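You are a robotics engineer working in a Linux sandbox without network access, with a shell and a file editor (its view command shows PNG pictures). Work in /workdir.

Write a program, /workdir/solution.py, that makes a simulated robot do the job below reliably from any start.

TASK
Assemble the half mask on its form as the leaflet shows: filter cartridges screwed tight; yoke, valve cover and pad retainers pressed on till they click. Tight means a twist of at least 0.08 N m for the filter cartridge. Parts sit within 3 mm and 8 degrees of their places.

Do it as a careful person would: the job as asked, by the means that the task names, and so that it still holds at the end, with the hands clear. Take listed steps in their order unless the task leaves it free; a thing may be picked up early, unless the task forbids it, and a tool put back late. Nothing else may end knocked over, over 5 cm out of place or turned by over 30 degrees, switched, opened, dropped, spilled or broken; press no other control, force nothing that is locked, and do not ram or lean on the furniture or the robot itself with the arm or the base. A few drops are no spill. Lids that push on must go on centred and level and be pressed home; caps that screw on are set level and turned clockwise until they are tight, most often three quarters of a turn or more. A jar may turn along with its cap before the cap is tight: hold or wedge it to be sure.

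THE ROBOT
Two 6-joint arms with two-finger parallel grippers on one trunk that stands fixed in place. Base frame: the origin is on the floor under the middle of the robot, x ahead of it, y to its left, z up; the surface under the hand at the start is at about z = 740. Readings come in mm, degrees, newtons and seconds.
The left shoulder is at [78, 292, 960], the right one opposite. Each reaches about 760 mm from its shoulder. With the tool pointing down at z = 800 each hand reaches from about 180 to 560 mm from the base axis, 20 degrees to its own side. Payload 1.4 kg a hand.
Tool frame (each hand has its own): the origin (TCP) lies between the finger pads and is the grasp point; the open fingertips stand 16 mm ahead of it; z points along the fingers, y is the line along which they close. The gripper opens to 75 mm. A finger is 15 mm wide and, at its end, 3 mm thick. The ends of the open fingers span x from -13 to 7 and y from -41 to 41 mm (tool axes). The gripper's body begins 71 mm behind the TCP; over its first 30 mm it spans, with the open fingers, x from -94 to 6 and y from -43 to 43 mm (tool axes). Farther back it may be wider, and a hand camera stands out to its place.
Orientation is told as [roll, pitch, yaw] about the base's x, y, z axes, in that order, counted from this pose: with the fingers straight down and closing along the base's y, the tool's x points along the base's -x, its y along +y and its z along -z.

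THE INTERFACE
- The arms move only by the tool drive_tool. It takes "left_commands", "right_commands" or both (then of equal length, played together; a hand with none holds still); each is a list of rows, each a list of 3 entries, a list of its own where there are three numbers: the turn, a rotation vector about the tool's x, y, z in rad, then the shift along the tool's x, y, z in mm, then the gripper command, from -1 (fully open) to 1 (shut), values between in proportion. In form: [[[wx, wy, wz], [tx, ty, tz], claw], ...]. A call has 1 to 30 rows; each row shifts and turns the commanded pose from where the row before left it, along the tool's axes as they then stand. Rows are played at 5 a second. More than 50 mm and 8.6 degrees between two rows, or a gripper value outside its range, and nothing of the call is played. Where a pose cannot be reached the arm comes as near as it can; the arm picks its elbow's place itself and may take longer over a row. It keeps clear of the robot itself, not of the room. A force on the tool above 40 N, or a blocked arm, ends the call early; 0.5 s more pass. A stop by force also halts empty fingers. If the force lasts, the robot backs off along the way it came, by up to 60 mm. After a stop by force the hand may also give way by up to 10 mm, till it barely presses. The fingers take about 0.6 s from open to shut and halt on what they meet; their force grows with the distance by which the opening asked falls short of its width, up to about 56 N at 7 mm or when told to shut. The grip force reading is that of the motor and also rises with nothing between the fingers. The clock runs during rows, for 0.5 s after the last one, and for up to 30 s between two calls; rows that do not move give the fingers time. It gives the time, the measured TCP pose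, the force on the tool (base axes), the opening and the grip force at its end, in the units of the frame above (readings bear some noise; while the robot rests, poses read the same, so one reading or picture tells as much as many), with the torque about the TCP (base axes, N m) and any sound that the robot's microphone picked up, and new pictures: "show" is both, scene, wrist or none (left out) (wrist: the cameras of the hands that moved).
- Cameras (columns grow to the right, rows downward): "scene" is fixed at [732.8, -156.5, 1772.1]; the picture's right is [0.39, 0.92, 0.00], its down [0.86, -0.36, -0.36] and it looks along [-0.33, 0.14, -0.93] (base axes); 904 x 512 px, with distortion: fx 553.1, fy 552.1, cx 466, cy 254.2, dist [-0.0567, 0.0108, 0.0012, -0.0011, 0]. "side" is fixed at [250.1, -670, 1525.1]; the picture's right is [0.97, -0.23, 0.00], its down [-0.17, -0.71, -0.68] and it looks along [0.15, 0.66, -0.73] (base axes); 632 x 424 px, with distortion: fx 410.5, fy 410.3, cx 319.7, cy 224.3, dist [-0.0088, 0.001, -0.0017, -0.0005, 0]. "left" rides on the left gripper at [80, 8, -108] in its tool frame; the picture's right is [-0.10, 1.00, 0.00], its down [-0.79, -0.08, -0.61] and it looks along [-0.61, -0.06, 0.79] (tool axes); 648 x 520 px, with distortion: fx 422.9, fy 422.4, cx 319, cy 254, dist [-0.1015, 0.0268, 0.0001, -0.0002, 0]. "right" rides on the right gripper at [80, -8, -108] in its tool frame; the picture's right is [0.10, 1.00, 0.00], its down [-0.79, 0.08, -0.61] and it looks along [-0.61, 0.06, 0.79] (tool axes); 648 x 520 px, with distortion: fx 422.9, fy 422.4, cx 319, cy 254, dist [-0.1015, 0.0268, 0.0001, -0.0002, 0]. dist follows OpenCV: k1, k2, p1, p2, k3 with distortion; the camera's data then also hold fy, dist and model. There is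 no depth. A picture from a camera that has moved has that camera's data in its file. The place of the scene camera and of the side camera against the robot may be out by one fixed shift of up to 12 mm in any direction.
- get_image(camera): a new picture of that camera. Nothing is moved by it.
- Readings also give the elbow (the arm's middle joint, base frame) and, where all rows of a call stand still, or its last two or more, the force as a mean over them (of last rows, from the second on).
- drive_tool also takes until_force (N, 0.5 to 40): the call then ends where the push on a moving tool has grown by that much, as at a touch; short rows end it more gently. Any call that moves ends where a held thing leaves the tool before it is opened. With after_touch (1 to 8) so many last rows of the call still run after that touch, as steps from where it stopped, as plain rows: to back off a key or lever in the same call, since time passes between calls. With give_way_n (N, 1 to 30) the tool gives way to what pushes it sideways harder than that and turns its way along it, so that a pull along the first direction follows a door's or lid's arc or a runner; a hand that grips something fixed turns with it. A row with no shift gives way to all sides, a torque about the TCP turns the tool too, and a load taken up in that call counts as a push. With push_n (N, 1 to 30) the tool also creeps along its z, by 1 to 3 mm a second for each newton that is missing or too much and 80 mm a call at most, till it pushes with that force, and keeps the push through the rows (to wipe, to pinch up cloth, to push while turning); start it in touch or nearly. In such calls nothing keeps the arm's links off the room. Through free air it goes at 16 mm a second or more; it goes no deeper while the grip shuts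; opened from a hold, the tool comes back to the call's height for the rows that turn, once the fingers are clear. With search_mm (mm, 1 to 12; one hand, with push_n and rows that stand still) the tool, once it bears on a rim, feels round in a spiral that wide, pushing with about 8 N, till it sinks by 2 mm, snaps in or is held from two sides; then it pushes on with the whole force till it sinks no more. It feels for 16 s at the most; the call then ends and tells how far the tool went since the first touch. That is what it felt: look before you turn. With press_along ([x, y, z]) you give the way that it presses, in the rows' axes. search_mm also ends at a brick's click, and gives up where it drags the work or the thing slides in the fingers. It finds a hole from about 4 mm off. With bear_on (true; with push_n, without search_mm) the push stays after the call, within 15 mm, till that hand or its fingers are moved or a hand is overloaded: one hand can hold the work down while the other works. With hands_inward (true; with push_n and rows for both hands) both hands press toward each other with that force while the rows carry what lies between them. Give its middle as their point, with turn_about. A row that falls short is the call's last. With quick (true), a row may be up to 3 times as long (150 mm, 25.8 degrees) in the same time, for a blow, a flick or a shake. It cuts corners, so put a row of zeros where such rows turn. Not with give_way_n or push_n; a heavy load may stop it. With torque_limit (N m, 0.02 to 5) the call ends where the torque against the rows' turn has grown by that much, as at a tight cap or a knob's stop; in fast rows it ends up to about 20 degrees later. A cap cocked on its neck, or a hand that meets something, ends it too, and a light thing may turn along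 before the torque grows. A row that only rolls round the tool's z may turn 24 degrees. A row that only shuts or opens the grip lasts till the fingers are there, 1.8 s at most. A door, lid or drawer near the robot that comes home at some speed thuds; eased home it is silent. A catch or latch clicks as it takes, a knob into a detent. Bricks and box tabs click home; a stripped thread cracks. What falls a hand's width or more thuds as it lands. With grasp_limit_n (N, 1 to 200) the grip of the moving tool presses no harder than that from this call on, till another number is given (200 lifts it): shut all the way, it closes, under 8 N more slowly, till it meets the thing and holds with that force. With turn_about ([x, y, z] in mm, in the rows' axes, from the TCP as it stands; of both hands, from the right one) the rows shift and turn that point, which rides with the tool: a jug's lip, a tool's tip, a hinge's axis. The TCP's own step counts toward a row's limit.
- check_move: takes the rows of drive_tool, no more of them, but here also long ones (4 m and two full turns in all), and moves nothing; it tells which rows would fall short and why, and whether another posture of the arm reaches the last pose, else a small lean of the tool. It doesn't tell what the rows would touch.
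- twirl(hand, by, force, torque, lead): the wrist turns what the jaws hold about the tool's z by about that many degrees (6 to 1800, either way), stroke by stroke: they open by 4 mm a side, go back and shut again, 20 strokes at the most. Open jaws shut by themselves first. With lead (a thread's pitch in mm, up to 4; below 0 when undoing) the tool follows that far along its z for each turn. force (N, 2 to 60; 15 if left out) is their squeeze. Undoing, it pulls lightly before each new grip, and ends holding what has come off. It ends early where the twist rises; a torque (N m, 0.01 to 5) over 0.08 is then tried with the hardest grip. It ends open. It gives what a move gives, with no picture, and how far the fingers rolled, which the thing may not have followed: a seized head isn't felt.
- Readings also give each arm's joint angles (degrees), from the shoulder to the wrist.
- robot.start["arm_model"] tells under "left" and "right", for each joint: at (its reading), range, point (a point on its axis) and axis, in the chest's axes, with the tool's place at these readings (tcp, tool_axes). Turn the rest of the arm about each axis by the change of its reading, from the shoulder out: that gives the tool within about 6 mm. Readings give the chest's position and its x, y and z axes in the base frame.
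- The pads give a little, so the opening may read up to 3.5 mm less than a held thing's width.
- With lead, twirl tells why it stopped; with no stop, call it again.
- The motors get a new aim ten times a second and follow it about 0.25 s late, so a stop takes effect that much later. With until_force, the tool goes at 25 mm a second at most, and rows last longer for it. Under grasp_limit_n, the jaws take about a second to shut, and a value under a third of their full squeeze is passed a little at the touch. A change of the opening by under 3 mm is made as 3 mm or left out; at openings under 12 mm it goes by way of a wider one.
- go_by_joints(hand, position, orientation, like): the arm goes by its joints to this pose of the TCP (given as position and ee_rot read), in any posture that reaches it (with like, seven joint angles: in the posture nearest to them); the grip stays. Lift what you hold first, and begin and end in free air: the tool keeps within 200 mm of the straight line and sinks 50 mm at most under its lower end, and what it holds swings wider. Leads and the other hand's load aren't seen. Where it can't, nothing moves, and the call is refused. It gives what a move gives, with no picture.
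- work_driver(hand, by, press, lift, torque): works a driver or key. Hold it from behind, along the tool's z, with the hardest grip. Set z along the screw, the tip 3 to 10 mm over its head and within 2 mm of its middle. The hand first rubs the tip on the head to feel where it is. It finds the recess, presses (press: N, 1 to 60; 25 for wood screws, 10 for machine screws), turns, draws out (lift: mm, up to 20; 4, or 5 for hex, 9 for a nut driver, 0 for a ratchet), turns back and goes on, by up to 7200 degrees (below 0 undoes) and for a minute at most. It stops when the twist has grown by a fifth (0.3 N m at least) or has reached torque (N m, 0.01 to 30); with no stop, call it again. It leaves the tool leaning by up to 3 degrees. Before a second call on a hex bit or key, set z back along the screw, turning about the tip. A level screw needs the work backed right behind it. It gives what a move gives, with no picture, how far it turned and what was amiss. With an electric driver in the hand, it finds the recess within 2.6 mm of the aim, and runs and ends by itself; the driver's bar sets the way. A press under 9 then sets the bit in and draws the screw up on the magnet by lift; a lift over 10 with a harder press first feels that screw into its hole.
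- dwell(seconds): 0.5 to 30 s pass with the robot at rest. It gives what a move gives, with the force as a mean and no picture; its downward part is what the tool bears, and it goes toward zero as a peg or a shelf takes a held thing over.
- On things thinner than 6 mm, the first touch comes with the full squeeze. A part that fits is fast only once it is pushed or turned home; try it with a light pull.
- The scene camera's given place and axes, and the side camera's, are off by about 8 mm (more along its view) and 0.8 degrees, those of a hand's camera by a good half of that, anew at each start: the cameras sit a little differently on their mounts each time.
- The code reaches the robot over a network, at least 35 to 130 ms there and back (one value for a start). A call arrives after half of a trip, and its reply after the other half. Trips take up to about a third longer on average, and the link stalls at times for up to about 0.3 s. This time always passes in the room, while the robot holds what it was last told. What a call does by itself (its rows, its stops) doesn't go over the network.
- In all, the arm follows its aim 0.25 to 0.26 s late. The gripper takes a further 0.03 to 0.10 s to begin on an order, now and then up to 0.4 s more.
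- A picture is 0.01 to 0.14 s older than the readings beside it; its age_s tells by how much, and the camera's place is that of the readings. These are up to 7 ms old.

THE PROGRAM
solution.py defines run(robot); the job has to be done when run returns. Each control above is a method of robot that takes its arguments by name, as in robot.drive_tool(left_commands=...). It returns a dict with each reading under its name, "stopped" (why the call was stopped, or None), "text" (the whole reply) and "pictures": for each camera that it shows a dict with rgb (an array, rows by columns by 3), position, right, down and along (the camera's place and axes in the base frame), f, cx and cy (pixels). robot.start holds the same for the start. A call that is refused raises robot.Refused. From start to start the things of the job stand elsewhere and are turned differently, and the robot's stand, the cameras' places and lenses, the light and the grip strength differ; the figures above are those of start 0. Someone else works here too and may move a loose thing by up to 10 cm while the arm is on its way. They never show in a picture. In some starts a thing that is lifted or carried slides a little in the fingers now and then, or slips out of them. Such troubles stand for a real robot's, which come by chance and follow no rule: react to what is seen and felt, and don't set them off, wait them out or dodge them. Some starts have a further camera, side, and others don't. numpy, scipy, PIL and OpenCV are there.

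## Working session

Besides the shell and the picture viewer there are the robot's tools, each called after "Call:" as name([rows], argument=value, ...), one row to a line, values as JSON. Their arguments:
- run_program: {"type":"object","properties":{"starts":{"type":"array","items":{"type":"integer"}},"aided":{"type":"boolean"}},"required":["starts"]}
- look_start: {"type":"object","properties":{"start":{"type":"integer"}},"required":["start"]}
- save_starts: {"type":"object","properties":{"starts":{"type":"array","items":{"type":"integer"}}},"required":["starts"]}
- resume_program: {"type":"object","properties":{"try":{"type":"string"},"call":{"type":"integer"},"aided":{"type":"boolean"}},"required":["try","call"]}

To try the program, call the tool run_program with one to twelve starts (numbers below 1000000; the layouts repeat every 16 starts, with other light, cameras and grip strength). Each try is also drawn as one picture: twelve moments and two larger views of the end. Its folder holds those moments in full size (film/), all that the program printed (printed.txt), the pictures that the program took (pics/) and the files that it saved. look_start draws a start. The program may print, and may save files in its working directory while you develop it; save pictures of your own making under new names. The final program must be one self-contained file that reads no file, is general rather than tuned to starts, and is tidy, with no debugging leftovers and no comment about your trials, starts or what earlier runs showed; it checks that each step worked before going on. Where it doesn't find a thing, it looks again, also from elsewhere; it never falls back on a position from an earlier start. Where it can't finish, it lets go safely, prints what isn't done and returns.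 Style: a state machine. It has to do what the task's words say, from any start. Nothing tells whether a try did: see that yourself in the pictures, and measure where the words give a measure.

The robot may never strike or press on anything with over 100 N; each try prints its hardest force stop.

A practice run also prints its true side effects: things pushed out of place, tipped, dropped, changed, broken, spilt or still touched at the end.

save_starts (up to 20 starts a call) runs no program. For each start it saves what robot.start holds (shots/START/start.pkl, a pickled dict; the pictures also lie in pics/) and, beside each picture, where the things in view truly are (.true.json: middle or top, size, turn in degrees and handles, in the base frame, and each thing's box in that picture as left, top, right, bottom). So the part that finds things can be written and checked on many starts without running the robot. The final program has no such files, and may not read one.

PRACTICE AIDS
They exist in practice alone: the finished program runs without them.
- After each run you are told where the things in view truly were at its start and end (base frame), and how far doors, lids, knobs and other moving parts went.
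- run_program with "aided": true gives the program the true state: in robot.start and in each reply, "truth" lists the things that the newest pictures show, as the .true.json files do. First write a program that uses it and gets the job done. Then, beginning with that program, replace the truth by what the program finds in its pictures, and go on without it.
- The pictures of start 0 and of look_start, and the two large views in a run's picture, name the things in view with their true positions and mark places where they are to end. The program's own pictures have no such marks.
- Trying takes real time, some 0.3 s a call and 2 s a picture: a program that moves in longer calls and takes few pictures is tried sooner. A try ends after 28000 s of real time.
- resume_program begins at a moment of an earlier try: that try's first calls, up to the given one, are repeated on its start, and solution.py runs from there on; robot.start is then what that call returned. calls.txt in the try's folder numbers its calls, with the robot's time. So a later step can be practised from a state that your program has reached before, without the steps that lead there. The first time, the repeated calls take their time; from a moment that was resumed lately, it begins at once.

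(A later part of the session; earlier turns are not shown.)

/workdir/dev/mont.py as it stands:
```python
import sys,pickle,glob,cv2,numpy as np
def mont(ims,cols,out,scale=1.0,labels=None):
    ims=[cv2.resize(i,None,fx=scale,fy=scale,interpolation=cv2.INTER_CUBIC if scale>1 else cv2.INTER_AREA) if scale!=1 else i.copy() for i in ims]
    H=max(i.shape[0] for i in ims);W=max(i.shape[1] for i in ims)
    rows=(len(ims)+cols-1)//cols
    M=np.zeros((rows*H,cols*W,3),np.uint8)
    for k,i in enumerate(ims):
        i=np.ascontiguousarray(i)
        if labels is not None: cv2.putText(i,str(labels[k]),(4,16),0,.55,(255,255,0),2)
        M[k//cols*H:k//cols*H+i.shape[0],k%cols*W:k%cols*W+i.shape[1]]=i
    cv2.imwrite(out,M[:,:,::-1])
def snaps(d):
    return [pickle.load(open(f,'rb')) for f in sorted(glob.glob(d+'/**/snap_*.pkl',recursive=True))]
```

View /workdir/runs/074_start247/film.png

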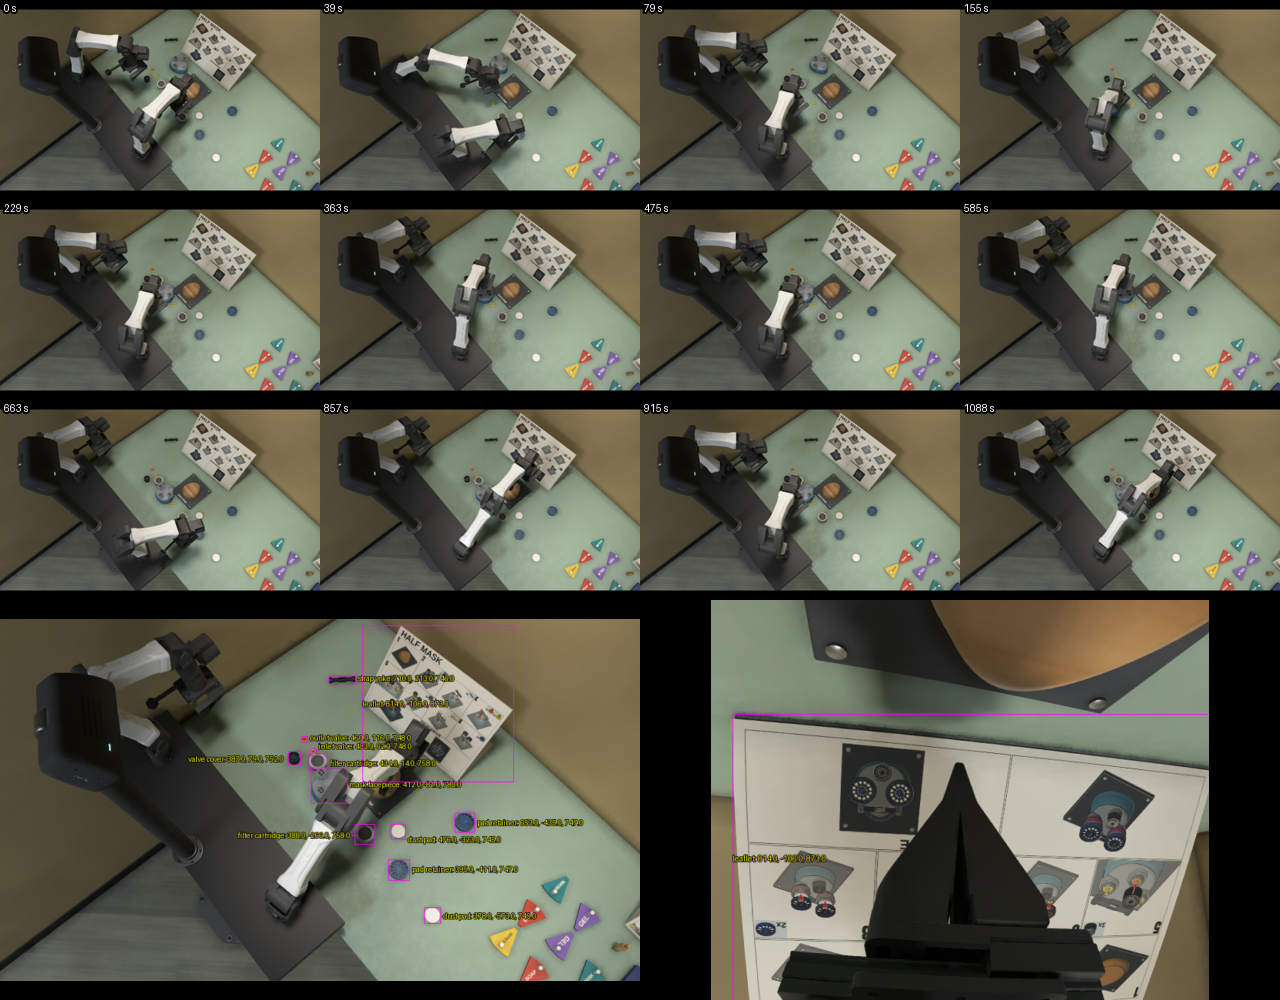

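```bash
cd /workdir/dev; cat src/s20_shape.py src/s30_fit.py
```

```text
# ---------------------------------------------------------------- edge models

# How the colour changes on leaving a material across its outline (weights on R, G, B).
HUES = {
    "any": (0, 0, 0),
    "dark": (0.33, 0.33, 0.33),
    "light": (-0.33, -0.33, -0.33),
    "yellow": (-0.4, -0.3, 0.9),
    "orange": (-0.9, 0.3, 0.5),
    "blue": (1.1, 0.0, -0.9),
    "teal": (1.3, -0.3, -0.9),
    "magenta": (-0.5, 1.1, -0.3),
    "wood": (-0.9, 0.1, 0.7),
    "grey": (-1.0, 2.0, -1.0),
}
HUE_NAMES = list(HUES)
HUE_WEIGHTS = np.array(list(HUES.values()), np.float32)


def circle(radius, z, count=16, at=(0, 0)):
    angle = np.arange(count) * 2 * np.pi / count
    return np.c_[at[0] + radius * np.cos(angle), at[1] + radius * np.sin(angle), np.full(count, z)]


class Shape:
    """A rigid body as sharp edges, curved surfaces (for outlines) and solids (for hiding)."""

    def __init__(self):
        self.edges, self.surfaces, self.solids = [], [], []

    def edge(self, points, tangents, face_a, face_b, hue, out=None, weight=1.0):
        """An edge between two faces; with `out` its hue holds even where both faces show."""
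        painted = out is not None
        columns = [points, tangents, face_a, face_b, out if painted else np.add(face_a, face_b)]
        columns = [np.broadcast_to(np.asarray(c, float), np.shape(points)) for c in columns]
        self.edges.append((np.stack(columns, 1), HUE_NAMES.index(hue), painted, weight))

    def loop(self, points, face_a, face_b, hue, out=None, weight=1.0):
        """A level edge that runs anticlockwise; its faces and `out` are given as (outward, upward) directions."""
        tangents = unit(np.roll(points, -1, 0) - np.roll(points, 1, 0))
        a, b, out = [d and unit(np.cross(tangents, Z) * d[0] + Z * d[1]) for d in (face_a, face_b, out)]
        self.edge(points, tangents, a, b, hue, out, weight)

    def ring(self, radius, z, face_a, face_b, hue, at=(0, 0), **options):
        self.loop(circle(radius, z, max(12, int(radius * 3.2)), at), face_a, face_b, hue, **options)

    def line(self, start, end, face_a, face_b, hue, out=None, weight=1.0, step=1.8):
        start, end = np.array(start, float), np.array(end, float)
        n = max(2, int(np.linalg.norm(end - start) / step))
        points = start + (end - start) * (np.arange(n)[:, None] + 0.75) / (n + 0.5)
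        self.edge(points, unit(end - start), face_a, face_b, hue, out, weight)

    def surface(self, grid, hue, weight=1.0):
        """A smooth surface as closed rings, from the bottom up, each anticlockwise."""
        around = np.roll(grid, -1, 1) - np.roll(grid, 1, 1)
        normals = unit(np.cross(around, np.gradient(grid, axis=0)))
        self.surfaces.append((grid, normals, HUE_NAMES.index(hue), weight))

    def wall(self, radius, z0, z1, hue, at=(0, 0), weight=1.0):
        heights = np.linspace(z0 + 0.6, z1 - 0.6, max(2, int((z1 - z0) / 1.6)))
        self.surface(np.array([circle(radius, z, 72, at) for z in heights]), hue, weight)

    def tube(self, outer, z0, z1, at=(0, 0), inner=0.0):
        def inside(p):
            r, z = np.hypot(p[..., 0] - at[0], p[..., 1] - at[1]), p[..., 2]
            return (r < outer - 0.25) & (r >= inner + 0.25 * (inner > 0)) & (z > z0 + 0.25) & (z < z1 - 0.25)
        self.solids.append(inside)

    def block(self, low, high):
        low, high = np.add(low, 0.25), np.add(high, -0.25)
        self.solids.append(lambda p: ((p > low) & (p < high)).all(-1))

    def box(self, low, high, hue, weight=1.0, step=1.8, solid=True):
        ends = np.array([low, high], float)
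        for k in range(3):
            i, j = (k + 1) % 3, (k + 2) % 3
            for a, b in itertools.product((0, 1), repeat=2):
                line = ends.copy()
                line[:, i], line[:, j] = ends[a, i], ends[b, j]
                faces = np.eye(3)[i] * (2 * a - 1), np.eye(3)[j] * (2 * b - 1)
                self.line(*line, *faces, hue, weight=weight, step=step)
        if solid:
            self.block(low, high)

    def warped(self, M, shift=0.0):
        """This shape, mapped by a symmetric matrix and then shifted."""
        shape, back = Shape(), np.linalg.inv(M)
        shape.solids = [lambda p, inside=inside: inside((p - shift) @ back) for inside in self.solids]
        shape.edges = [(np.hstack([data[:, :1] @ M + shift, unit(data[:, 1:2] @ M), unit(data[:, 2:] @ back)]), *rest)
                       for data, *rest in self.edges]
        shape.surfaces = [(grid @ M + shift, unit(normals @ back), *rest) for grid, normals, *rest in self.surfaces]
        return shape

    def squashed(self, along, share):
        """This shape, shrunk to `share` of its size along a direction."""
        return self.warped(np.eye(3) + (share - 1) * np.outer(along, along))

    def hides(self, points, eye, reach=np.geomspace(0.7, 130, 44)):
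        """Which of the points this shape hides from the eye (with a negative reach: lies behind)."""
        samples = points[:, None] + unit(eye - points)[:, None] * reach[:, None]
        hidden = np.zeros(len(points), bool)
        for inside in self.solids:
            hidden[~hidden] = inside(samples[~hidden]).any(1)
        return hidden

    def seen_from(self, eye):
        """Visible edge points: places, outward normals across the view, hues and weights."""
        found = []
        for data, hue, painted, weight in self.edges:
            point, tangent, face_a, face_b, out = data.transpose(1, 0, 2)
            view = unit(eye - point)
            a, b = (face_a * view).sum(1), (face_b * view).sum(1)
            normal = np.cross(tangent, view)
            keep = (np.maximum(a, b) > 0.03) & (np.linalg.norm(normal, axis=1) > 0.15)
            normal = unit(normal) * np.sign((normal * out).sum(1))[:, None]
            outline = painted | (np.minimum(a, b) < 0)
            weights = weight * np.where(outline, 1.0, (0.25 if hue else 0.5) * (np.minimum(a, b) > 0.15))
            if hue and not painted:
                backed = outline & self.hides(point + 0.7 * normal, eye, -np.geomspace(1.5, 90, 24))
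                outline, weights = outline & ~backed, np.where(backed, 0.3, 1.0) * weights
            keep &= weights > 0
            found.append((point[keep], normal[keep], (hue * outline)[keep], weights[keep]))
        for grid, normals, hue, weight in self.surfaces:
            facing = (normals * (eye - grid)).sum(-1)
            for axis in (0, 1):
                after = np.roll(facing, -1, axis)
                crossing = facing * after < 0
                if axis == 0:
                    crossing[-1] = False
                share = (facing[crossing] / (facing - after)[crossing])[:, None]
                point, normal = [v[crossing] * (1 - share) + np.roll(v, -1, axis)[crossing] * share
                                 for v in (grid, normals)]
                n = len(point)
                found.append((point, unit(normal), np.full(n, hue), np.full(n, weight)))
        columns = [np.concatenate(c) for c in zip(*found)]
        shown = ~self.hides(columns[0], eye)
        return [c[shown] for c in columns]


# ---------------------------------------------------------------- pictures and model fitting

class Picture:
    """One picture with its camera; `pose` is the camera's given place in the base frame."""

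    def __init__(self, data):
        self.rgb = cv2.GaussianBlur(data["rgb"].astype(np.float32), (0, 0), 0.6)
        self.focal = np.array([data["f"], data.get("fy", data["f"])], float)
        self.centre = np.array([data["cx"], data["cy"]], float)
        self.dist = np.array(data.get("dist", np.zeros(5)), float)
        axes = np.array([data["right"], data["down"], data["along"]], float).T
        self.pose = pose(data["position"], nearest_rotation(axes))
        self.size = np.array(self.rgb.shape[1::-1])
        self.blocked = np.zeros(self.rgb.shape[:2], np.uint8)
        self.tool = None

    def project(self, points):
        """Pixels of points in the camera's frame."""
        k1, k2, p1, p2, k3 = self.dist
        x, y = (np.clip(points[..., i] / np.maximum(points[..., 2], 1.0), -3, 3) for i in (0, 1))
        r2 = x * x + y * y
        bend = np.minimum(r2, 1.5)
        radial = 1 + bend * (k1 + bend * (k2 + bend * k3))
        u = x * radial + 2 * p1 * x * y + p2 * (r2 + 2 * x * x)
        v = y * radial + 2 * p2 * x * y + p1 * (r2 + 2 * y * y)
        return np.stack([u, v], -1) * self.focal + self.centre

    def sample(self, pixels, image=None):
        pixels = pixels.astype(np.float32)
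        return cv2.remap(self.rgb if image is None else image, pixels[..., 0], pixels[..., 1],
                         cv2.INTER_LINEAR, borderMode=cv2.BORDER_REPLICATE)

    def mask_hand(self, eye, width):
        """Mark what the hand covers; `eye` is the camera's pose in the tool frame."""
        self.tool, patches = eye, [[(6.5, y, z) for y, z in ((-75, -62), (75, -62), (75, -105), (-75, -105))]]
        for side in (-1, 1):
            corners = finger_corners(width, side)
            patches += [corners[[0, 1, 2, 3, 4, 8]], corners[4:], corners[:8]]
        for corners in patches:
            border = np.concatenate([np.linspace(a, b, 8) for a, b in zip(corners, np.roll(corners, -1, 0))])
            cv2.fillPoly(self.blocked, [np.rint(self.project(apply(inv(eye), border))).astype(np.int32)], 1)
        self.blocked = cv2.dilate(self.blocked, np.ones((7, 7), np.uint8))

    def mask_balls(self, balls):
        """Mark what spheres (x, y, z, radius; base frame) cover."""
        seen = apply(inv(self.pose), balls[:, :3])
        for (u, v), (x, y, z), radius in zip(self.project(seen), seen, balls[:, 3]):
            if z > radius:
                stretch = np.sqrt(np.linalg.norm((x, y, z)) / z)
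                cv2.circle(self.blocked, (int(u), int(v)), int(radius * self.focal[0] / z * stretch), 1, -1)

    def shows(self, points):
        """Which points (camera frame) lie in the picture and are not behind the hand."""
        pixels = self.project(points)
        inside = ((pixels > 3) & (pixels < self.size - 4)).all(-1) & (points[..., 2] > 20)
        u, v = np.moveaxis(np.clip(pixels, 0, self.size - 1).astype(int), -1, 0)
        in_front = self.tool is not None and apply(self.tool, points)[..., 0] > TIP[0] + 3
        return inside & ((self.blocked[v, u] == 0) | in_front)


class Outline:
    """The edge points of a shape at pose T (camera frame) that a picture should show."""

    def __init__(self, picture, shape, T, hiders=(), most=900):
        points, normals, hues, weights = shape.seen_from(inv(T)[:3, 3])
        seen = apply(T, points)
        pixels = picture.project(seen)
        keep = picture.shows(seen)
        for other, place in hiders:
            back = inv(place)
            keep[keep] = ~other.hides(apply(back, seen[keep]), back[:3, 3], np.arange(1.0, 150, 2.0))
        keep = np.flatnonzero(keep)
        keep = keep[np.linspace(0, len(keep) - 1, min(most, len(keep))).astype(int)]
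        self.points, self.pixels, self.hues, self.weights = (v[keep] for v in (points, pixels, hues, weights))
        seen, normals = seen[keep], normals[keep] @ T[:3, :3].T
        along = unit(picture.project(seen + 0.1 * unit(np.cross(normals, seen))) - self.pixels)
        across = along[:, ::-1] * (1, -1)
        self.across = across * np.sign((across * (picture.project(seen + 0.1 * normals) - self.pixels)).sum(1))[:, None]
        self.along = along


def contrast(slope, level, hues):
    """Edge strength (about 0 to 1) from colour slopes across an edge and the local brightness."""
    weights = HUE_WEIGHTS[hues].reshape((len(hues),) + (1,) * (slope.ndim - 2) + (3,))
    plain = 0.5 * np.sqrt((slope ** 2).mean(-1))
    strength = np.where(weights.any(-1), (slope * weights).sum(-1), plain)
    return strength, np.clip(np.tanh(strength / (0.06 * (level + 25))), 0, 1)


def edge_candidates(picture, outline, reach, count=4):
    """For each outline point the best few edges across it: offsets (px) and strengths."""
    steps = np.arange(-reach - 1, reach + 1.01, 0.5)
    line = outline.pixels[:, None] + outline.across[:, None] * steps[:, None]
    colour = sum(picture.sample(line + outline.along[:, None] * t) for t in (-1.3, 0, 1.3)) / 3
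    level = ndimage.uniform_filter1d(colour.mean(-1), 9, axis=1)[:, 1:-1]
    raw, strength = contrast(colour[:, 2:] - colour[:, :-2], level, outline.hues)
    before, here, after = raw[:, :-2], raw[:, 1:-1], raw[:, 2:]
    strength = strength[:, 1:-1] * ((here > before) & (here >= after))
    offsets = steps[2:-2] + 0.25 * (after - before) / np.maximum(2 * here - before - after, 1e-3) * (strength > 0)
    best = np.argsort(-strength * np.exp(-0.5 * (offsets / reach) ** 2), axis=1)[:, :count]
    return np.take_along_axis(offsets, best, 1), np.take_along_axis(strength, best, 1)


def best_shift(picture, outline, reach):
    """The picture shift (px) that lays an outline best on the edges."""
    stride = 2 if reach > 12 else 1
    smooth = cv2.GaussianBlur(picture.rgb, (0, 0), 0.6 * stride)
    slopes = np.dstack([cv2.Sobel(smooth, cv2.CV_32F, *d, scale=1 / 8) for d in ((1, 0), (0, 1))] + [smooth.mean(-1)])
    slopes[picture.blocked > 0, :6] = 0
    grid = np.arange(-reach, reach + 1, stride)
    shifts = np.stack(np.meshgrid(grid, grid), -1).reshape(-1, 2)
    pick = np.linspace(0, len(outline.pixels) - 1, min(260, len(outline.pixels))).astype(int)
    u, v = np.moveaxis(np.clip(np.rint(outline.pixels[pick, None]).astype(int) + shifts, 0, picture.size - 1), -1, 0)
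    local, across = slopes[v, u], outline.across[pick, None, :].astype(np.float32)
    slope = local[..., :3] * across[..., :1] + local[..., 3:6] * across[..., 1:]
    sideways = np.abs(local[..., :3] * across[..., 1:] - local[..., 3:6] * across[..., :1]).mean(-1)
    straight = 1 / (1 + (2 * sideways / (np.abs(slope).mean(-1) + 0.5)) ** 2)
    weights = outline.weights[pick] * np.where(outline.hues[pick] > 0, 1.0, 0.5)
    scores = weights @ (contrast(slope, local[..., 6], outline.hues[pick])[1] * straight) / weights.sum()
    scores *= 1 - 0.1 * (shifts ** 2).sum(1) / reach ** 2
    return shifts[scores.argmax()]


def laid_bare(picture, shape, T, cover, local):
    """How plainly (0 to 1) a shape at T shows the painted edges that a cover at `local` on it would hide."""
    outline = Outline(picture, shape, T)
    hidden = cover.hides(apply(inv(local), outline.points), inv(T @ local)[:3, 3]) & (outline.hues > 0)
    return edge_candidates(picture, outline, 2)[1].max(1)[hidden].sum() / max(hidden.sum(), 5)


def spread(T, shift=(0, 0, 0), turn=(0, 0, 0), camera_shift=0.0, camera_turn=0.0):
    """Covariance of a pose T (camera frame): its own play (mm, degrees, own axes) and the camera's."""
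    own = np.kron(np.eye(2), T[:3, :3]) * np.r_[np.multiply(turn, np.ones(3)) * DEG, np.multiply(shift, np.ones(3))]
    camera = np.block([[np.eye(3) * camera_turn * DEG, np.zeros((3, 3))],
                       [-skew(T[:3, 3]) * camera_turn * DEG, np.eye(3) * camera_shift]])
    return own @ own.T + camera @ camera.T + np.diag([1e-8] * 3 + [1e-4] * 3)


def difference(T, T0):
    return np.r_[rotvec(T[:3, :3] @ T0[:3, :3].T), T[:3, 3] - T0[:3, 3]]


def stepped(T, step):
    return pose(T[:3, 3] + step[3:], rot(step[:3]) @ T[:3, :3])


def pixel_jacobian(picture, T, points):
    seen = apply(T, points)
    flat = np.stack([picture.project(seen + 0.05 * e) - picture.project(seen - 0.05 * e) for e in np.eye(3)], -1) * 10
    return np.concatenate([np.cross((seen - T[:3, 3])[:, None], flat), flat], -1)


class Fit:
    """A shape laid on a picture: pose T in the camera's frame, its covariance, and how well it fits."""

    def __init__(self, picture, shape, guess, covariance, search=0, hiders=(), start=None, reaches=(7, 4, 3)):
        self.T, self.covariance, self.score, self.count = guess if start is None else start, covariance, 0.0, 0
        prior = np.linalg.inv(covariance)
        if search:
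            outline = Outline(picture, shape, self.T, hiders)
            if len(outline.points) < 12:
                return
            shift = best_shift(picture, outline, search)
            J = pixel_jacobian(picture, self.T, outline.points).reshape(-1, 6)
            weight = 2.0 / len(outline.points)
            pull = weight * J.T @ np.tile(shift, len(J) // 2)
            self.T = stepped(self.T, np.linalg.solve(weight * J.T @ J + prior, pull))
        for reach in reaches:
            outline = Outline(picture, shape, self.T, hiders)
            if len(outline.points) < 12:
                self.score = 0.0
                return
            offsets, strengths = edge_candidates(picture, outline, reach)
            J = (pixel_jacobian(picture, self.T, outline.points) * outline.across[..., None]).sum(1)
            error, step = difference(self.T, guess), np.zeros(6)
            for width in np.geomspace(reach * 0.45, max(0.6, reach * 0.2), 7):
                miss = offsets - (J @ step)[:, None]
                belief = strengths ** 2 * np.exp(-0.5 * (miss / width) ** 2)
                belief /= belief.sum(1, keepdims=True) + 0.06
                weight = outline.weights * belief.sum(1) / (6 * width ** 2)
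                pull = outline.weights * (belief * miss).sum(1) / (6 * width ** 2)
                information = (J.T * weight) @ J + prior
                step += np.linalg.solve(information, J.T @ pull - prior @ (error + step))
            self.T = stepped(self.T, step)
        miss = offsets - (J @ step)[:, None]
        hits = (np.minimum(strengths * 2.5, 1) * np.exp(-0.5 * (miss / 0.9) ** 2)).max(1)
        self.score, self.count = float(np.average(hits, weights=outline.weights)), len(hits)
        self.covariance = np.linalg.inv(information)
        self.surprise = float(np.sqrt((error + step) @ prior @ (error + step)))


def best_fit(attempts):
    """The first of the fits that is plainly right, else the best of them all."""
    fits = []
    for fit in attempts:
        if fit.score > 0.82:
            return fit
        fits.append(fit)
    return max(fits, key=lambda fit: fit.score)
```

```bash
cd /workdir/dev; cat src/s80_plan.py; cat off.py vv.py
```

```text
# ---------------------------------------------------------------- choosing grips and ways

class Seat:
    """Where a part belongs, in the frame of the thing that takes it (mm).

    `mouth` and `rest` are heights over the seat: where the two first meet, and where the part lies till it is fast.
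    A press-on part is pushed with the fingertips `span` apart."""

    def __init__(self, kind, base, at, mouth, rest=0.0, yaw=0.0, within=0.7, span=None, screwed=False, leans=(0,)):
        self.kind, self.base, self.local, self.mouth, self.rest = kind, base, upright(at, yaw), mouth, rest
        self.within, self.span, self.screwed, self.leans = within, span, screwed, leans
        self.part, self.hold, self.pressed, self.done, self.troubles, self.rounds = None, None, False, False, 0, 0

    @property
    def place(self):
        return self.base.part.place @ self.local


WITHDRAWAL = 90.0  # how far a hand draws back after a hand-over
Carry = collections.namedtuple("Carry", "score arm grip width spot", defaults=(-99.0, None, None, 0.0, None))


def opening(width):
    return min(75.0, width + 23)


def lean_cost(lean):
    """A part goes on best when it is level; at a steep lean it can wedge."""
    return 0.4 * np.abs(lean) + 2 * np.maximum(np.abs(lean) - 16, 0)


def grip_comforts(bench, arm, thing, place, without=(), leans=(0,)):
    """The comfort of each of a thing's grips with it at `place`, or rolled about its own x by one of the `leans`.
    Poses near those in which it could not be taken count less."""
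    kind, scores = thing.kind, np.full(len(thing.kind.grips), -99.0)
    for width, lean in itertools.product(np.unique(kind.widths), leans):
        some = kind.widths == width
        poses = place @ pose(turn=rot(X * lean * DEG)) @ kind.grips[some]
        comforts = bench.comfort(arm, poses, opening(width), [thing, *without])
        scores[some] = np.maximum(scores[some], comforts - lean_cost(lean))
    for T in thing.bad_grips:
        steps = inv(T) @ place @ kind.grips
        cosines = (np.einsum("kii->k", steps[:, :3, :3]) - 1) / 2
        alike = (np.linalg.norm(steps[:, :3, 3], axis=1) < 25) & (cosines > np.cos(18 * DEG))
        scores[alike & (scores > 0)] *= 0.6
    return scores


def departures(bench, thing, place):
    """For each arm, the comfort of each grip on a thing that stands at a place."""
    return {arm: grip_comforts(bench, arm, thing, place) for arm in bench.arms.values()}


def arrivals(bench, thing, goal, without=(), leans=(0,)):
    """For each arm and grip, the best comfort at a goal over the turns that make no difference to the part."""
    period, around, found = thing.kind.period, len(Kind.AROUND), {}
    for arm in bench.arms.values():
        comforts = np.max([grip_comforts(bench, arm, thing, goal @ upright((0, 0, 0), turn), without, leans)
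                           for turn in np.arange(0, 360, period or 360)], 0)
        found[arm] = comforts if period else np.tile(comforts.reshape(around, -1).max(0), around)
    return found


def best_carry(kind, takes, gives, steepness):
    """The best arm and grip from each arm's comforts at both ends. Tilts that hide a seat cost by `steepness`."""
    best, beyond = Carry(), kind.tilts - np.clip(kind.tilts, 0, 30)
    for arm in takes:
        take, give = takes[arm], gives[arm]
        score = np.minimum(take, give) + 0.25 * (take + give) - kind.costs
        score -= 0.12 * np.abs(kind.tilts - 12) + steepness * beyond ** 2
        score[np.minimum(take, give) < 0] = -99
        best = better(best, Carry(score.max(), arm, kind.grips[score.argmax()], kind.widths[score.argmax()]))
    return best


def free_spots(bench, thing, near):
    """Places on the bare table with room for a thing, the handiest first."""
    x, y = np.mgrid[280:481:25, -330:331:30].reshape(2, -1)
    gaps = level_gaps(np.c_[x, y], bench.lumps([thing]), thing.kind.radius)
    cells = (np.c_[x, y] - Survey.GRID[0, 0]).T / Survey.STEP
    bare = ndimage.map_coordinates(bench.openness, cells, order=1) - thing.kind.radius
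    handy = np.minimum(gaps, 55) - 100 * (bare < 5) - 0.08 * np.hypot(x - near[0], y - near[1])
    handy -= 0.12 * np.abs(x - 380) + 0.1 * np.maximum(np.abs(y) - 120, 0)
    spots = []
    for k in np.argsort(-handy):
        if gaps[k] > 14 and all(np.hypot(x[k] - a, y[k] - b) > 70 for a, b, _ in spots):
            spots.append((x[k], y[k], bench.room.table))
    return spots


def plan_carry(bench, thing, seat):
    """The carry that brings a thing to its seat, or else to a spot on the table from which it will go there well."""
    kind, takes = thing.kind, departures(bench, thing, thing.place)
    gives = arrivals(bench, thing, seat.place, [seat.base.part], seat.leans)
    best, ideal = best_carry(kind, takes, gives, 0.04), best_carry(kind, gives, gives, 0.04).score
    if max(take.max() for take in takes.values()) < 0:
        return best
    period = max(kind.period, 1)
    for at, yaw in itertools.product(free_spots(bench, thing, seat.place[:2, 3])[:5], np.arange(0, period, 30)):
        if best.score > min(12, ideal - 5.5):
            break
        spot = upright(at, yaw_of(seat.place) + wrap(yaw * 7 % period))
        onward = best_carry(kind, departures(bench, thing, spot), gives, 0.04)
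        if onward.score - 5 > best.score:
            first = best_carry(kind, takes, arrivals(bench, thing, spot), 0.0)
            best = better(best, first._replace(score=min(first.score + 6, onward.score - 5), spot=spot))
    return best


def plan_clearing(bench, thing):
    """The carry that brings a thing to any handy spot on the table."""
    takes, best = departures(bench, thing, thing.place), Carry()
    for spot in map(upright, free_spots(bench, thing, thing.place[:2, 3])[:3]):
        best = better(best, best_carry(thing.kind, takes, arrivals(bench, thing, spot), 0.0)._replace(spot=spot))
    return best


def plan_rescue(bench, thing):
    """The carry for a stray part: the fingers close across its axis, and come as nearly from its top as they can.
    The facepiece is taken by its own holds however it leans."""
    kind, place, best = thing.kind, thing.place, Carry()
    deeper = 0.15 * kind.widths[0] * np.sin(min(lean_of(place), 90) * DEG)
    for arm, short in itertools.product((arm for arm in bench.arms.values() if not arm.load), (0, 0.14, 0.28)):
        foot = apply(place, kind.middle) - kind.middle + Z * (short * kind.height - deeper)
        level = place if kind in (FACEPIECE, BOWL) else upright(foot, yaw_of(place) * bool(kind.period))
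        grips, comforts = inv(place) @ level @ kind.grips, grip_comforts(bench, arm, thing, level)
        askew, tilts = np.abs(grips[:, 2, 1]), np.arctan2(-grips[:, 2, 0], -grips[:, 2, 2]) / DEG
        score = np.minimum(comforts, 12) - 40 * (askew + short) - kind.costs
        score -= 0.4 * np.maximum(np.abs(tilts - 10) - 30, 0) + 0.05 * np.abs(kind.tilts - 12)
        score[(comforts < 0) | (askew > 0.6)] = -99
        best = better(best, Carry(score.max(), arm, grips[score.argmax()], kind.widths[score.argmax()]))
    return best


def plan_handover(bench, arm):
    """The pose in which a hand, lying level and rolled over, holds the overturned facepiece out to the other."""
    side = SIDE[arm.hand]
    axes = [leaning(-side * azimuth, tilt) @ rot(Z * roll * DEG)
            for azimuth in range(30, 121, 10) for tilt in range(70, 111, 5) for roll in range(130, 231, 10)]
    places = itertools.product((340, 400, 460), (0, 60 * side), bench.room.table + np.array([135, 170]))
    poses = np.array([pose(at, R) for at in places for R in axes])
    poses = poses[np.minimum(arm.slack(poses), arm.slack(poses @ pose(-WITHDRAWAL * Z))) > 5]
    for T in sorted(poses, key=lambda T: lean_of(T @ arm.in_hand @ OVERTURN)):
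        if bench.room_for(arm, T[None], 30, load=arm.load_points())[0] > 15 and bench.way(arm, T) is not None:
            return T
    raise Trouble("there is no room to hand the facepiece over")


def plan_stance(bench, arm, goal, without, leans=(0,), any_turn=False, about=X):
    """How the held part is best turned and rolled as it comes down on a goal; None if the hand cannot get it there."""
    kind = arm.load.kind
    turns = np.arange(0, 360, 5 if any_turn or not kind.period else kind.period)
    stances = np.array([upright((0, 0, 0), turn) @ pose(turn=rot(about * lean * DEG))
                        for lean in leans for turn in turns])
    comforts = bench.comfort(arm, goal @ stances @ inv(arm.in_hand), arm.width + 10, without)
    scores = comforts - np.repeat(lean_cost(leans), len(turns))
    return stances[scores.argmax()] if comforts.max() > 0 else None


def plan_rest(bench, arm, spot):
    """The pose in which the held part is let go at a spot: on the table, else just over it, else leaning."""
    about, rim = arm.in_hand[1, :3], np.vstack([data[:, 0] for data, *_ in arm.load.kind.shape.edges])
    options = [(height, 0, any_turn) for height in (0, 3, 6, 10) for any_turn in (False, True)]
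    options += [(2 - min((rim @ rot(about * lean * DEG)[2]).min(), 0), lean, True)
                for size in range(8, 140, 8) for lean in (-size, size)]
    for height, lean, any_turn in options:
        stance = plan_stance(bench, arm, raised(spot, height), [], (lean,), any_turn, about)
        if stance is not None:
            return raised(spot, height) @ stance
    return None


def plan_spot(bench, arm):
    """A spot on the table where the held part can be set down, as upright as may be."""
    rests = {at: plan_rest(bench, arm, upright(at)) for at in free_spots(bench, arm.load, arm.tool[:2, 3])}
    leans = {at: lean_of(rest) + 2 * rank for rank, (at, rest) in enumerate(rests.items()) if rest is not None}
    if not leans:
        raise Trouble(f"there is no room for the {arm.load.kind.name}")
    return upright(min(leans, key=leans.get))


def plan_drag(bench, thing):
    """The arm, the tool's pose with the shut fingertips just behind a thing, and the shift that draws it in.
    The yoke is drawn by its nearer end, which also swings it round. A thing on the mask is pushed off it.
    Gives None if no fingertip gets behind it."""
    kind, middle, options = thing.kind, apply(thing.place, thing.kind.middle), []
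    middle[2] = middle[2] - 4 if middle[2] > bench.room.table + 45 else bench.room.table
    lumps, shares = bench.lumps([thing]), np.linspace(0, 1, 8)[:, None]
    lumps = lumps[lumps[:, 6] > middle[2]]
    for arm, angle, length in itertools.product(bench.arms.values(), np.arange(0, 360, 20), (45, 75)):
        way = rot(Z * angle * DEG)[:, 0]
        track = middle + shares * length * way
        gaps = level_gaps(track, lumps, kind.radius)
        if gaps.min() > min(gaps[0] - 2, 5):
            reach = np.hypot(*(track[-1] - waist(arm.hand))[:2])
            options.append((0.3 * min(gaps[-1], 30) - 0.15 * abs(reach - 400), arm, way, length))
    leans = np.array(list(itertools.product((-20, 0, 20), range(5, 66, 3), range(-60, 61, 30))))
    for _, arm, way, length in sorted(options, key=lambda option: -option[0])[:14]:
        out, lengthwise = middle - waist(arm.hand), thing.place[:3, 0]
        nearer_end = middle - 25 * np.copysign(1, lengthwise @ out) * lengthwise
        anchor, half = (nearer_end, 10) if kind is YOKE else (middle, kind.radius)
        axes = [leaning(bearing_of(out) + turn, tilt) @ rot(Z * roll * DEG) for turn, tilt, roll in leans]
        for behind in np.arange(7, 45, 6):
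            poses = np.array([pose(anchor - (half + behind) * way + 4 * Z - R @ TIP, R) for R in axes])
            scores = bench.comfort(arm, poses, 0, rise=20) - np.abs(leans) @ (0.1, 0.15, 0.1)
            T, shift = poses[scores.argmax()], (behind + length) * way
            stroke = np.array([moved(T, step) for step in shares * shift])
            if scores.max() > -90 and bench.comfort(arm, stroke, 0, [thing], rise=20).min() > 0:
                return arm, T, shift
    return None


def plan_push(bench, point, span, without, facing=None):
    """The arm and the tool's axes for pushing down on a point: upright, and near the azimuth `facing` if given."""
    best = (-np.inf, None, None)
    for arm in bench.arms.values():
        bearing = bearing_of(point - waist(arm.hand))
        azimuths = bearing + np.arange(-40, 41, 5)
        for tilt in np.arange(4, 50, 2):
            poses = np.array([pose(point - R @ TIP, R) for R in (leaning(azimuth, tilt) for azimuth in azimuths)])
            comforts = bench.comfort(arm, poses, span, without, rise=20)
            scores = np.minimum(comforts, 11) - 0.8 * tilt - 0.08 * np.abs(azimuths - bearing)
            if facing is not None:
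                scores -= 0.6 * np.maximum(np.abs(wrap(azimuths - facing)) - 12, 0)
            best = better(best, (scores.max(), arm, poses[scores.argmax(), :3, :3]))
    if best[0] < -90:
        raise Trouble("no hand can push there")
    return best[1:]


def plan_strokes(bench, thing):
    """The arm, the tilt and the arc of azimuths (first, last) over which a cartridge is turned at one grip."""
    azimuths, best = np.arange(-120, 120, 3.0), (0, None)
    for arm, tilt in itertools.product(bench.arms.values(), np.arange(10, 46, 5)):
        poses = np.array([pose(thing.place[:3, 3]) @ thing.kind.grip(0, 0, azimuth, tilt) for azimuth in azimuths])
        arcs, count = ndimage.label(bench.comfort(arm, poses, 68, [thing], rise=10) > 7)
        for arc in (azimuths[arcs == k + 1] for k in range(count)):
            half = min(np.ptp(arc), 96) / 2
            best = better(best, (2 * half - 0.6 * tilt, arm, tilt, arc.mean() + half, arc.mean() - half))
    if best[1] is None:
        raise Trouble("no hand can turn it")
    return best[1:]
# offline replay of a saved view: from off import *; b,a,v = view('038_start1', 0)
import glob,pickle,json,sys,os,time,cv2,numpy as np
exec(''.join(open(f).read() for f in sorted(glob.glob(os.environ.get('SRC','/workdir/dev/src')+'/s*.py'))))
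np.set_printoptions(suppress=True, precision=2, linewidth=220)
KINDS={k.name:k for k in list(globals().values()) if isinstance(k,Kind)}
class R:
    start=pickle.load(open('/workdir/shots/0/start.pkl','rb')); Refused=RuntimeError
def view(run,n):
    d=pickle.load(open('/workdir/runs/%s/v%03d.pkl'%(run,n),'rb'))
    f=[p for p in sorted(glob.glob('/workdir/runs/%s/pics/*.png'%run),key=lambda p:int(os.path.basename(p).split('_')[0])) if ('left' in p or 'right' in p) and '/000_' not in p]
    f=f[-len(glob.glob('/workdir/runs/%s/v*.pkl'%run)):][n]
    data=dict(d['data'],rgb=cv2.imread(f)[:,:,::-1]); job=Job(R); b=job.bench
    b.room.state,b.room.cover=d['room'][0].copy(),d['room'][1].astype(float)
    for t,(_,st) in zip(b.things,d['things']): t.state=st
    a=b.arms[d['hand']]; a.eye=d['eye']; v=Picture(data); v.hand=d['hand']; read=v.pose@inv(d.get('mount',a.mount)); v.q=joints_for(v.hand,read); v.mask_hand(a.eye,d['width'])
    a.readings.update({v.hand+'_position':read[:3,3],v.hand+'_ee_rot':Rotation.from_matrix(read[:3,:3]@DOWN.T).as_euler('xyz',degrees=True),v.hand+'_grip_width':d['width']})
    a.drift=d['tool']@inv(a.tool); a.in_hand,a.gripped=d['in_hand'],d['gripped']
    if d['load']:
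        a.load=b.all(KINDS[d['load']],'held')[0]; a.shapes=[a.load.kind.shape.squashed(a.in_hand[1,:3],s) for s in np.arange(1,.999-a.load.kind.softness,-.025)]
    v.truth=d['truth']; v.job=job
    return b,a,v
def show(v,fits,crop=None,z=2):
    im=cv2.resize((255*(v.rgb/255).clip(0,1)**.7).astype(np.uint8),None,fx=z,fy=z,interpolation=cv2.INTER_CUBIC)
    for f in fits:
        if f and f.count:
            for q,h in zip(f.outline.pixels,f.hits): cv2.circle(im,tuple(np.rint(((q+.5)*z-.5)*4).astype(int)),4,(0,255,0) if h>.5 else (255,0,0),-1,cv2.LINE_AA,2)
    im=im[::-1,::-1]
    return im if crop is None else im[crop[1]*z//2:crop[3]*z//2,crop[0]*z//2:crop[2]*z//2]
import sys,cv2,numpy as np,glob
from mont import mont
# vv.py run n1 n2 ... [crop x0,y0,x1,y1] [cols]
run=glob.glob('/workdir/runs/%s*'%sys.argv[1])[0]; a=sys.argv[2:]; crop=None; cols=2; sc=None
for x in list(a):
    if ',' in x: crop=list(map(int,x.split(','))); a.remove(x)
    elif x.startswith('c'): cols=int(x[1:]); a.remove(x)
    elif x.startswith('s'): sc=float(x[1:]); a.remove(x)
ims=[cv2.imread(run+'/v%03d.jpg'%int(n))[:,:,::-1] for n in a]
if crop: ims=[i[crop[1]:crop[3],crop[0]:crop[2]] for i in ims]
cols=min(cols,len(ims))
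mont(ims,cols,'/tmp/v.png',sc or min(1.0,1400/cols/ims[0].shape[1]),a)
```

```bash
cd /workdir/runs; for f in 05[5-9]_*/log.txt 06*/log.txt 07*/log.txt; do awk -v f=$f '/^== /{st=$0} /anyhow/{prev=$0; next} / see /{ if (st ~ /HUNT/ && $0 ~ /OK/ && (prev!="" || $0 ~ /facepiece/)) print f, $3,$4,$5,$6,$7,$8,$9,$10,$11,$12,$13,$14,$15; prev=""}' $f; done | cut -c1-110 | sort -k2,2 -s | head -80
```

```text
055_start118/log.txt cartridge OK s 0.79 n 337 sur 0.1 at [454.4 -43.2 754.5] 5.3
055_start118/log.txt cartridge OK s 0.67 n 220 sur 0.4 at [ 540.5 -123.5 825.9]
055_start118/log.txt cartridge OK s 0.75 n 214 sur 0.1 at [ 540.4 -124.1 826.6]
055_start118/log.txt cartridge OK s 0.69 n 223 sur 0.3 at [ 539.5 -123.5 826.8]
055_start118/log.txt cartridge OK s 0.68 n 223 sur 0.2 at [ 539.8 -123.1 827.
055_start118/log.txt cartridge OK s 0.69 n 222 sur 0.2 at [ 539.8 -122.9 826.3]
056_start118/log.txt cartridge OK s 0.80 n 375 sur 0.1 at [412.6 -93.3 763. ]
057_start124/log.txt cartridge OK s 0.76 n 260 sur 0.4 at [ 405. -222.2 776.2]
057_start124/log.txt cartridge OK s 0.76 n 259 sur 0.1 at [ 405.1 -222.8 776.2]
057_start124/log.txt cartridge OK s 0.84 n 344 sur 0.2 at [340.8 -35.8 740.2] -0.1
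058_start128/log.txt cartridge OK s 0.60 n 234 sur 1.5 at [210.3 34.4 771.3] 41.4
058_start128/log.txt cartridge OK s 0.83 n 347 sur 0.3 at [339.3 62.9 740.3] 0.0
058_start128/log.txt cartridge OK s 0.69 n 271 sur 2.3 at [ 242.3 -149.5 779.7]
058_start128/log.txt cartridge OK s 0.87 n 125 sur 0.5 at [ 215.6 -205. 779.8]
058_start128/log.txt cartridge OK s 0.79 n 333 sur 0.6 at [ 341.2 -156.6 742.4]
058_start131/log.txt cartridge OK s 0.76 n 266 sur 1.9 at [ 327.1 -156.5 783.9]
058_start131/log.txt cartridge OK s 0.85 n 347 sur 0.2 at [362.1 -36.7 741.5] 0.1
058_start133/log.txt cartridge OK s 0.89 n 23 sur 4.0 at [661.5 111.6 703.8] -2.5
058_start133/log.txt cartridge OK s 0.77 n 17 sur 4.9 at [650. 117.1 701.7] 1.6
058_start133/log.txt cartridge OK s 0.75 n 267 sur 2.0 at [368.6 46.8 778.7] 121.0
058_start133/log.txt cartridge OK s 0.88 n 369 sur 0.2 at [354.3 119.9 764.2] 14.3
058_start134/log.txt cartridge OK s 0.71 n 268 sur 1.0 at [ 624.9 -275.6 776.3]
058_start134/log.txt cartridge OK s 0.85 n 348 sur 0.1 at [362.4 40.5 740.2] -0.1
058_start143/log.txt cartridge OK s 0.85 n 329 sur 0.1 at [556.6 -65.7 817.4] 5.6
065_start213/log.txt cartridge OK s 0.63 n 253 sur 1.4 at [209.9 -25.5 774. ]
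065_start213/log.txt cartridge OK s 0.90 n 345 sur 0.4 at [357. -63.8 742.6] -0.0
070_start232/log.txt cartridge OK s 0.71 n 264 sur 0.6 at [ 427. -206.7 776.1]
070_start232/log.txt cartridge OK s 0.83 n 348 sur 0.3 at [362.7 -63.8 739.1] 0.1
074_start233/log.txt cartridge OK s 0.74 n 265 sur 0.1 at [ 410.3 -256.2 775.
074_start233/log.txt cartridge OK s 0.88 n 345 sur 0.3 at [ 335. -172.8 736.9]
074_start233/log.txt cartridge OK s 0.88 n 346 sur 0.2 at [ 513.4 -185.4 747.5]
074_start234/log.txt cartridge OK s 0.82 n 344 sur 0.2 at [441.2 -66.3 742.3] 0.0
074_start235/log.txt cartridge OK s 0.72 n 261 sur 0.4 at [ 303.2 -533.4 777.4]
074_start235/log.txt cartridge OK s 0.69 n 259 sur 0.2 at [ 289.6 -531.7 776.7]
074_start235/log.txt cartridge OK s 0.89 n 181 sur 0.1 at [ 377.5 -117.5 763.6]
074_start236/log.txt cartridge OK s 0.86 n 360 sur 0.4 at [590.3 -57.6 814.5] 0.0
074_start236/log.txt cartridge OK s 0.87 n 354 sur 0.5 at [ 288.6 -256.5 765.6]
074_start236/log.txt cartridge OK s 0.63 n 328 sur 0.3 at [ 370. -126.2 741.
074_start239/log.txt cartridge OK s 0.72 n 228 sur 0.3 at [553.4 -19. 827.9] -1.7
074_start239/log.txt cartridge OK s 0.76 n 263 sur 0.1 at [ 438.3 -176.5 779.
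074_start239/log.txt cartridge OK s 0.89 n 348 sur 0.1 at [374.6 -91.5 741.9] -0.1
057_start124/log.txt dust pad OK s 0.72 n 36 sur 2.1 at [562.5 -67. 841.8]
057_start124/log.txt dust pad OK s 0.75 n 33 sur 1.4 at [559.7 -66.6 838.1]
057_start124/log.txt dust pad OK s 0.64 n 71 sur 1.3 at [700.2 110.9 741.
058_start131/log.txt dust pad OK s 0.81 n 98 sur 0.9 at [ 467.3 -114.2
058_start132/log.txt dust pad OK s 0.82 n 104 sur 2.4 at [546.2 -78. 844.7]
059_start159/log.txt dust pad OK s 0.83 n 93 sur 0.3 at [ 481.7 -496.1
059_start159/log.txt dust pad OK s 0.86 n 75 sur 0.3 at [ 352.2 -151.4
071_start231/log.txt dust pad OK s 0.78 n 107 sur 2.8 at [ 544.5 -113.2
071_start231/log.txt dust pad OK s 0.72 n 103 sur 2.6 at [ 538.3 -115.3
071_start231/log.txt dust pad OK s 0.85 n 70 sur 1.1 at [ 707.7 -220.
071_start231/log.txt dust pad OK s 0.67 n 42 sur 2.1 at [ 464.4 -191.3
072_start231/log.txt dust pad OK s 0.66 n 69 sur 0.6 at [704.2 67.6 745.9]
072_start231/log.txt dust pad OK s 0.88 n 40 sur 0.5 at [708.6 68.4 754.2]
072_start231/log.txt dust pad OK s 0.58 n 47 sur 3.0 at [ 542.4 -144.
072_start231/log.txt dust pad OK s 0.68 n 107 sur 2.8 at [ 538.9 -110.4
072_start231/log.txt dust pad OK s 0.65 n 95 sur 1.2 at [ 536.1 -211.1
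072_start231/log.txt dust pad OK s 0.75 n 74 sur 1.3 at [ 540.5 -113.1
072_start231/log.txt dust pad OK s 0.80 n 103 sur 0.2 at [ 372.3 -580.6
073_start231/log.txt dust pad OK s 0.82 n 101 sur 0.1 at [ 372.3 -581.7
074_start237/log.txt dust pad OK s 0.88 n 106 sur 0.3 at [ 547.6 -166.6
057_start121/log.txt facepiece OK s 0.81 n 533 sur 0.9 at [515.9 -9.1 748.3] 13.5
057_start125/log.txt facepiece OK s 0.78 n 601 sur 0.4 at [479.9 15.5 745.8] 14.6
057_start127/log.txt facepiece OK s 0.79 n 678 sur 0.1 at [419.9 -39.1 747.8] 48.6
058_start128/log.txt facepiece OK s 0.82 n 553 sur 0.2 at [553.7 -25.4 749.4] 0.2
058_start130/log.txt facepiece OK s 0.49 n 156 sur 0.8 at [ 609.2 -149.4 723.
058_start130/log.txt facepiece OK s 0.61 n 198 sur 1.8 at [ 583.3 -160.3 736.5]
058_start132/log.txt facepiece OK s 0.80 n 603 sur 2.7 at [544.3 -27.9 749.2] -0.6
067_start209/log.txt facepiece OK s 0.79 n 272 sur 0.6 at [483.7 356.6 739.5] -32.5
068_start129/log.txt facepiece OK s 0.80 n 300 sur 0.3 at [556. 104. 740.] 18.4
069_start130/log.txt facepiece OK s 0.75 n 263 sur 0.6 at [ 473.3 -371.1 737.8]
070_start227/log.txt facepiece OK s 0.68 n 230 sur 0.7 at [ 563.5 -107.5 749.7]
070_start228/log.txt facepiece OK s 0.83 n 540 sur 1.2 at [547.9 -27.6 750. ]
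070_start228/log.txt facepiece OK s 0.85 n 34 sur 0.7 at [547.6 -28.1 750.5] -1.1
070_start228/log.txt facepiece OK s 0.74 n 460 sur 1.0 at [547.8 -27.7 750.5] -1.2
070_start229/log.txt facepiece OK s 0.68 n 371 sur 0.5 at [553.1 168.9 749.6] -1.1
070_start230/log.txt facepiece OK s 0.92 n 27 sur 0.7 at [ 560. -110.7 750.3]
070_start230/log.txt facepiece OK s 0.64 n 303 sur 0.9 at [ 558.5 -108.5 749.6]
070_start230/log.txt facepiece OK s 0.69 n 537 sur 0.9 at [ 558.6 -108.7 749.5]
070_start231/log.txt facepiece OK s 0.75 n 384 sur 0.2 at [ 552.9 -176.9 750.8]
```

```bash
cd /workdir/dev; python vv.py 074_start247 16 25 26 37 c2 s0.5
```

```text
(no output)
```

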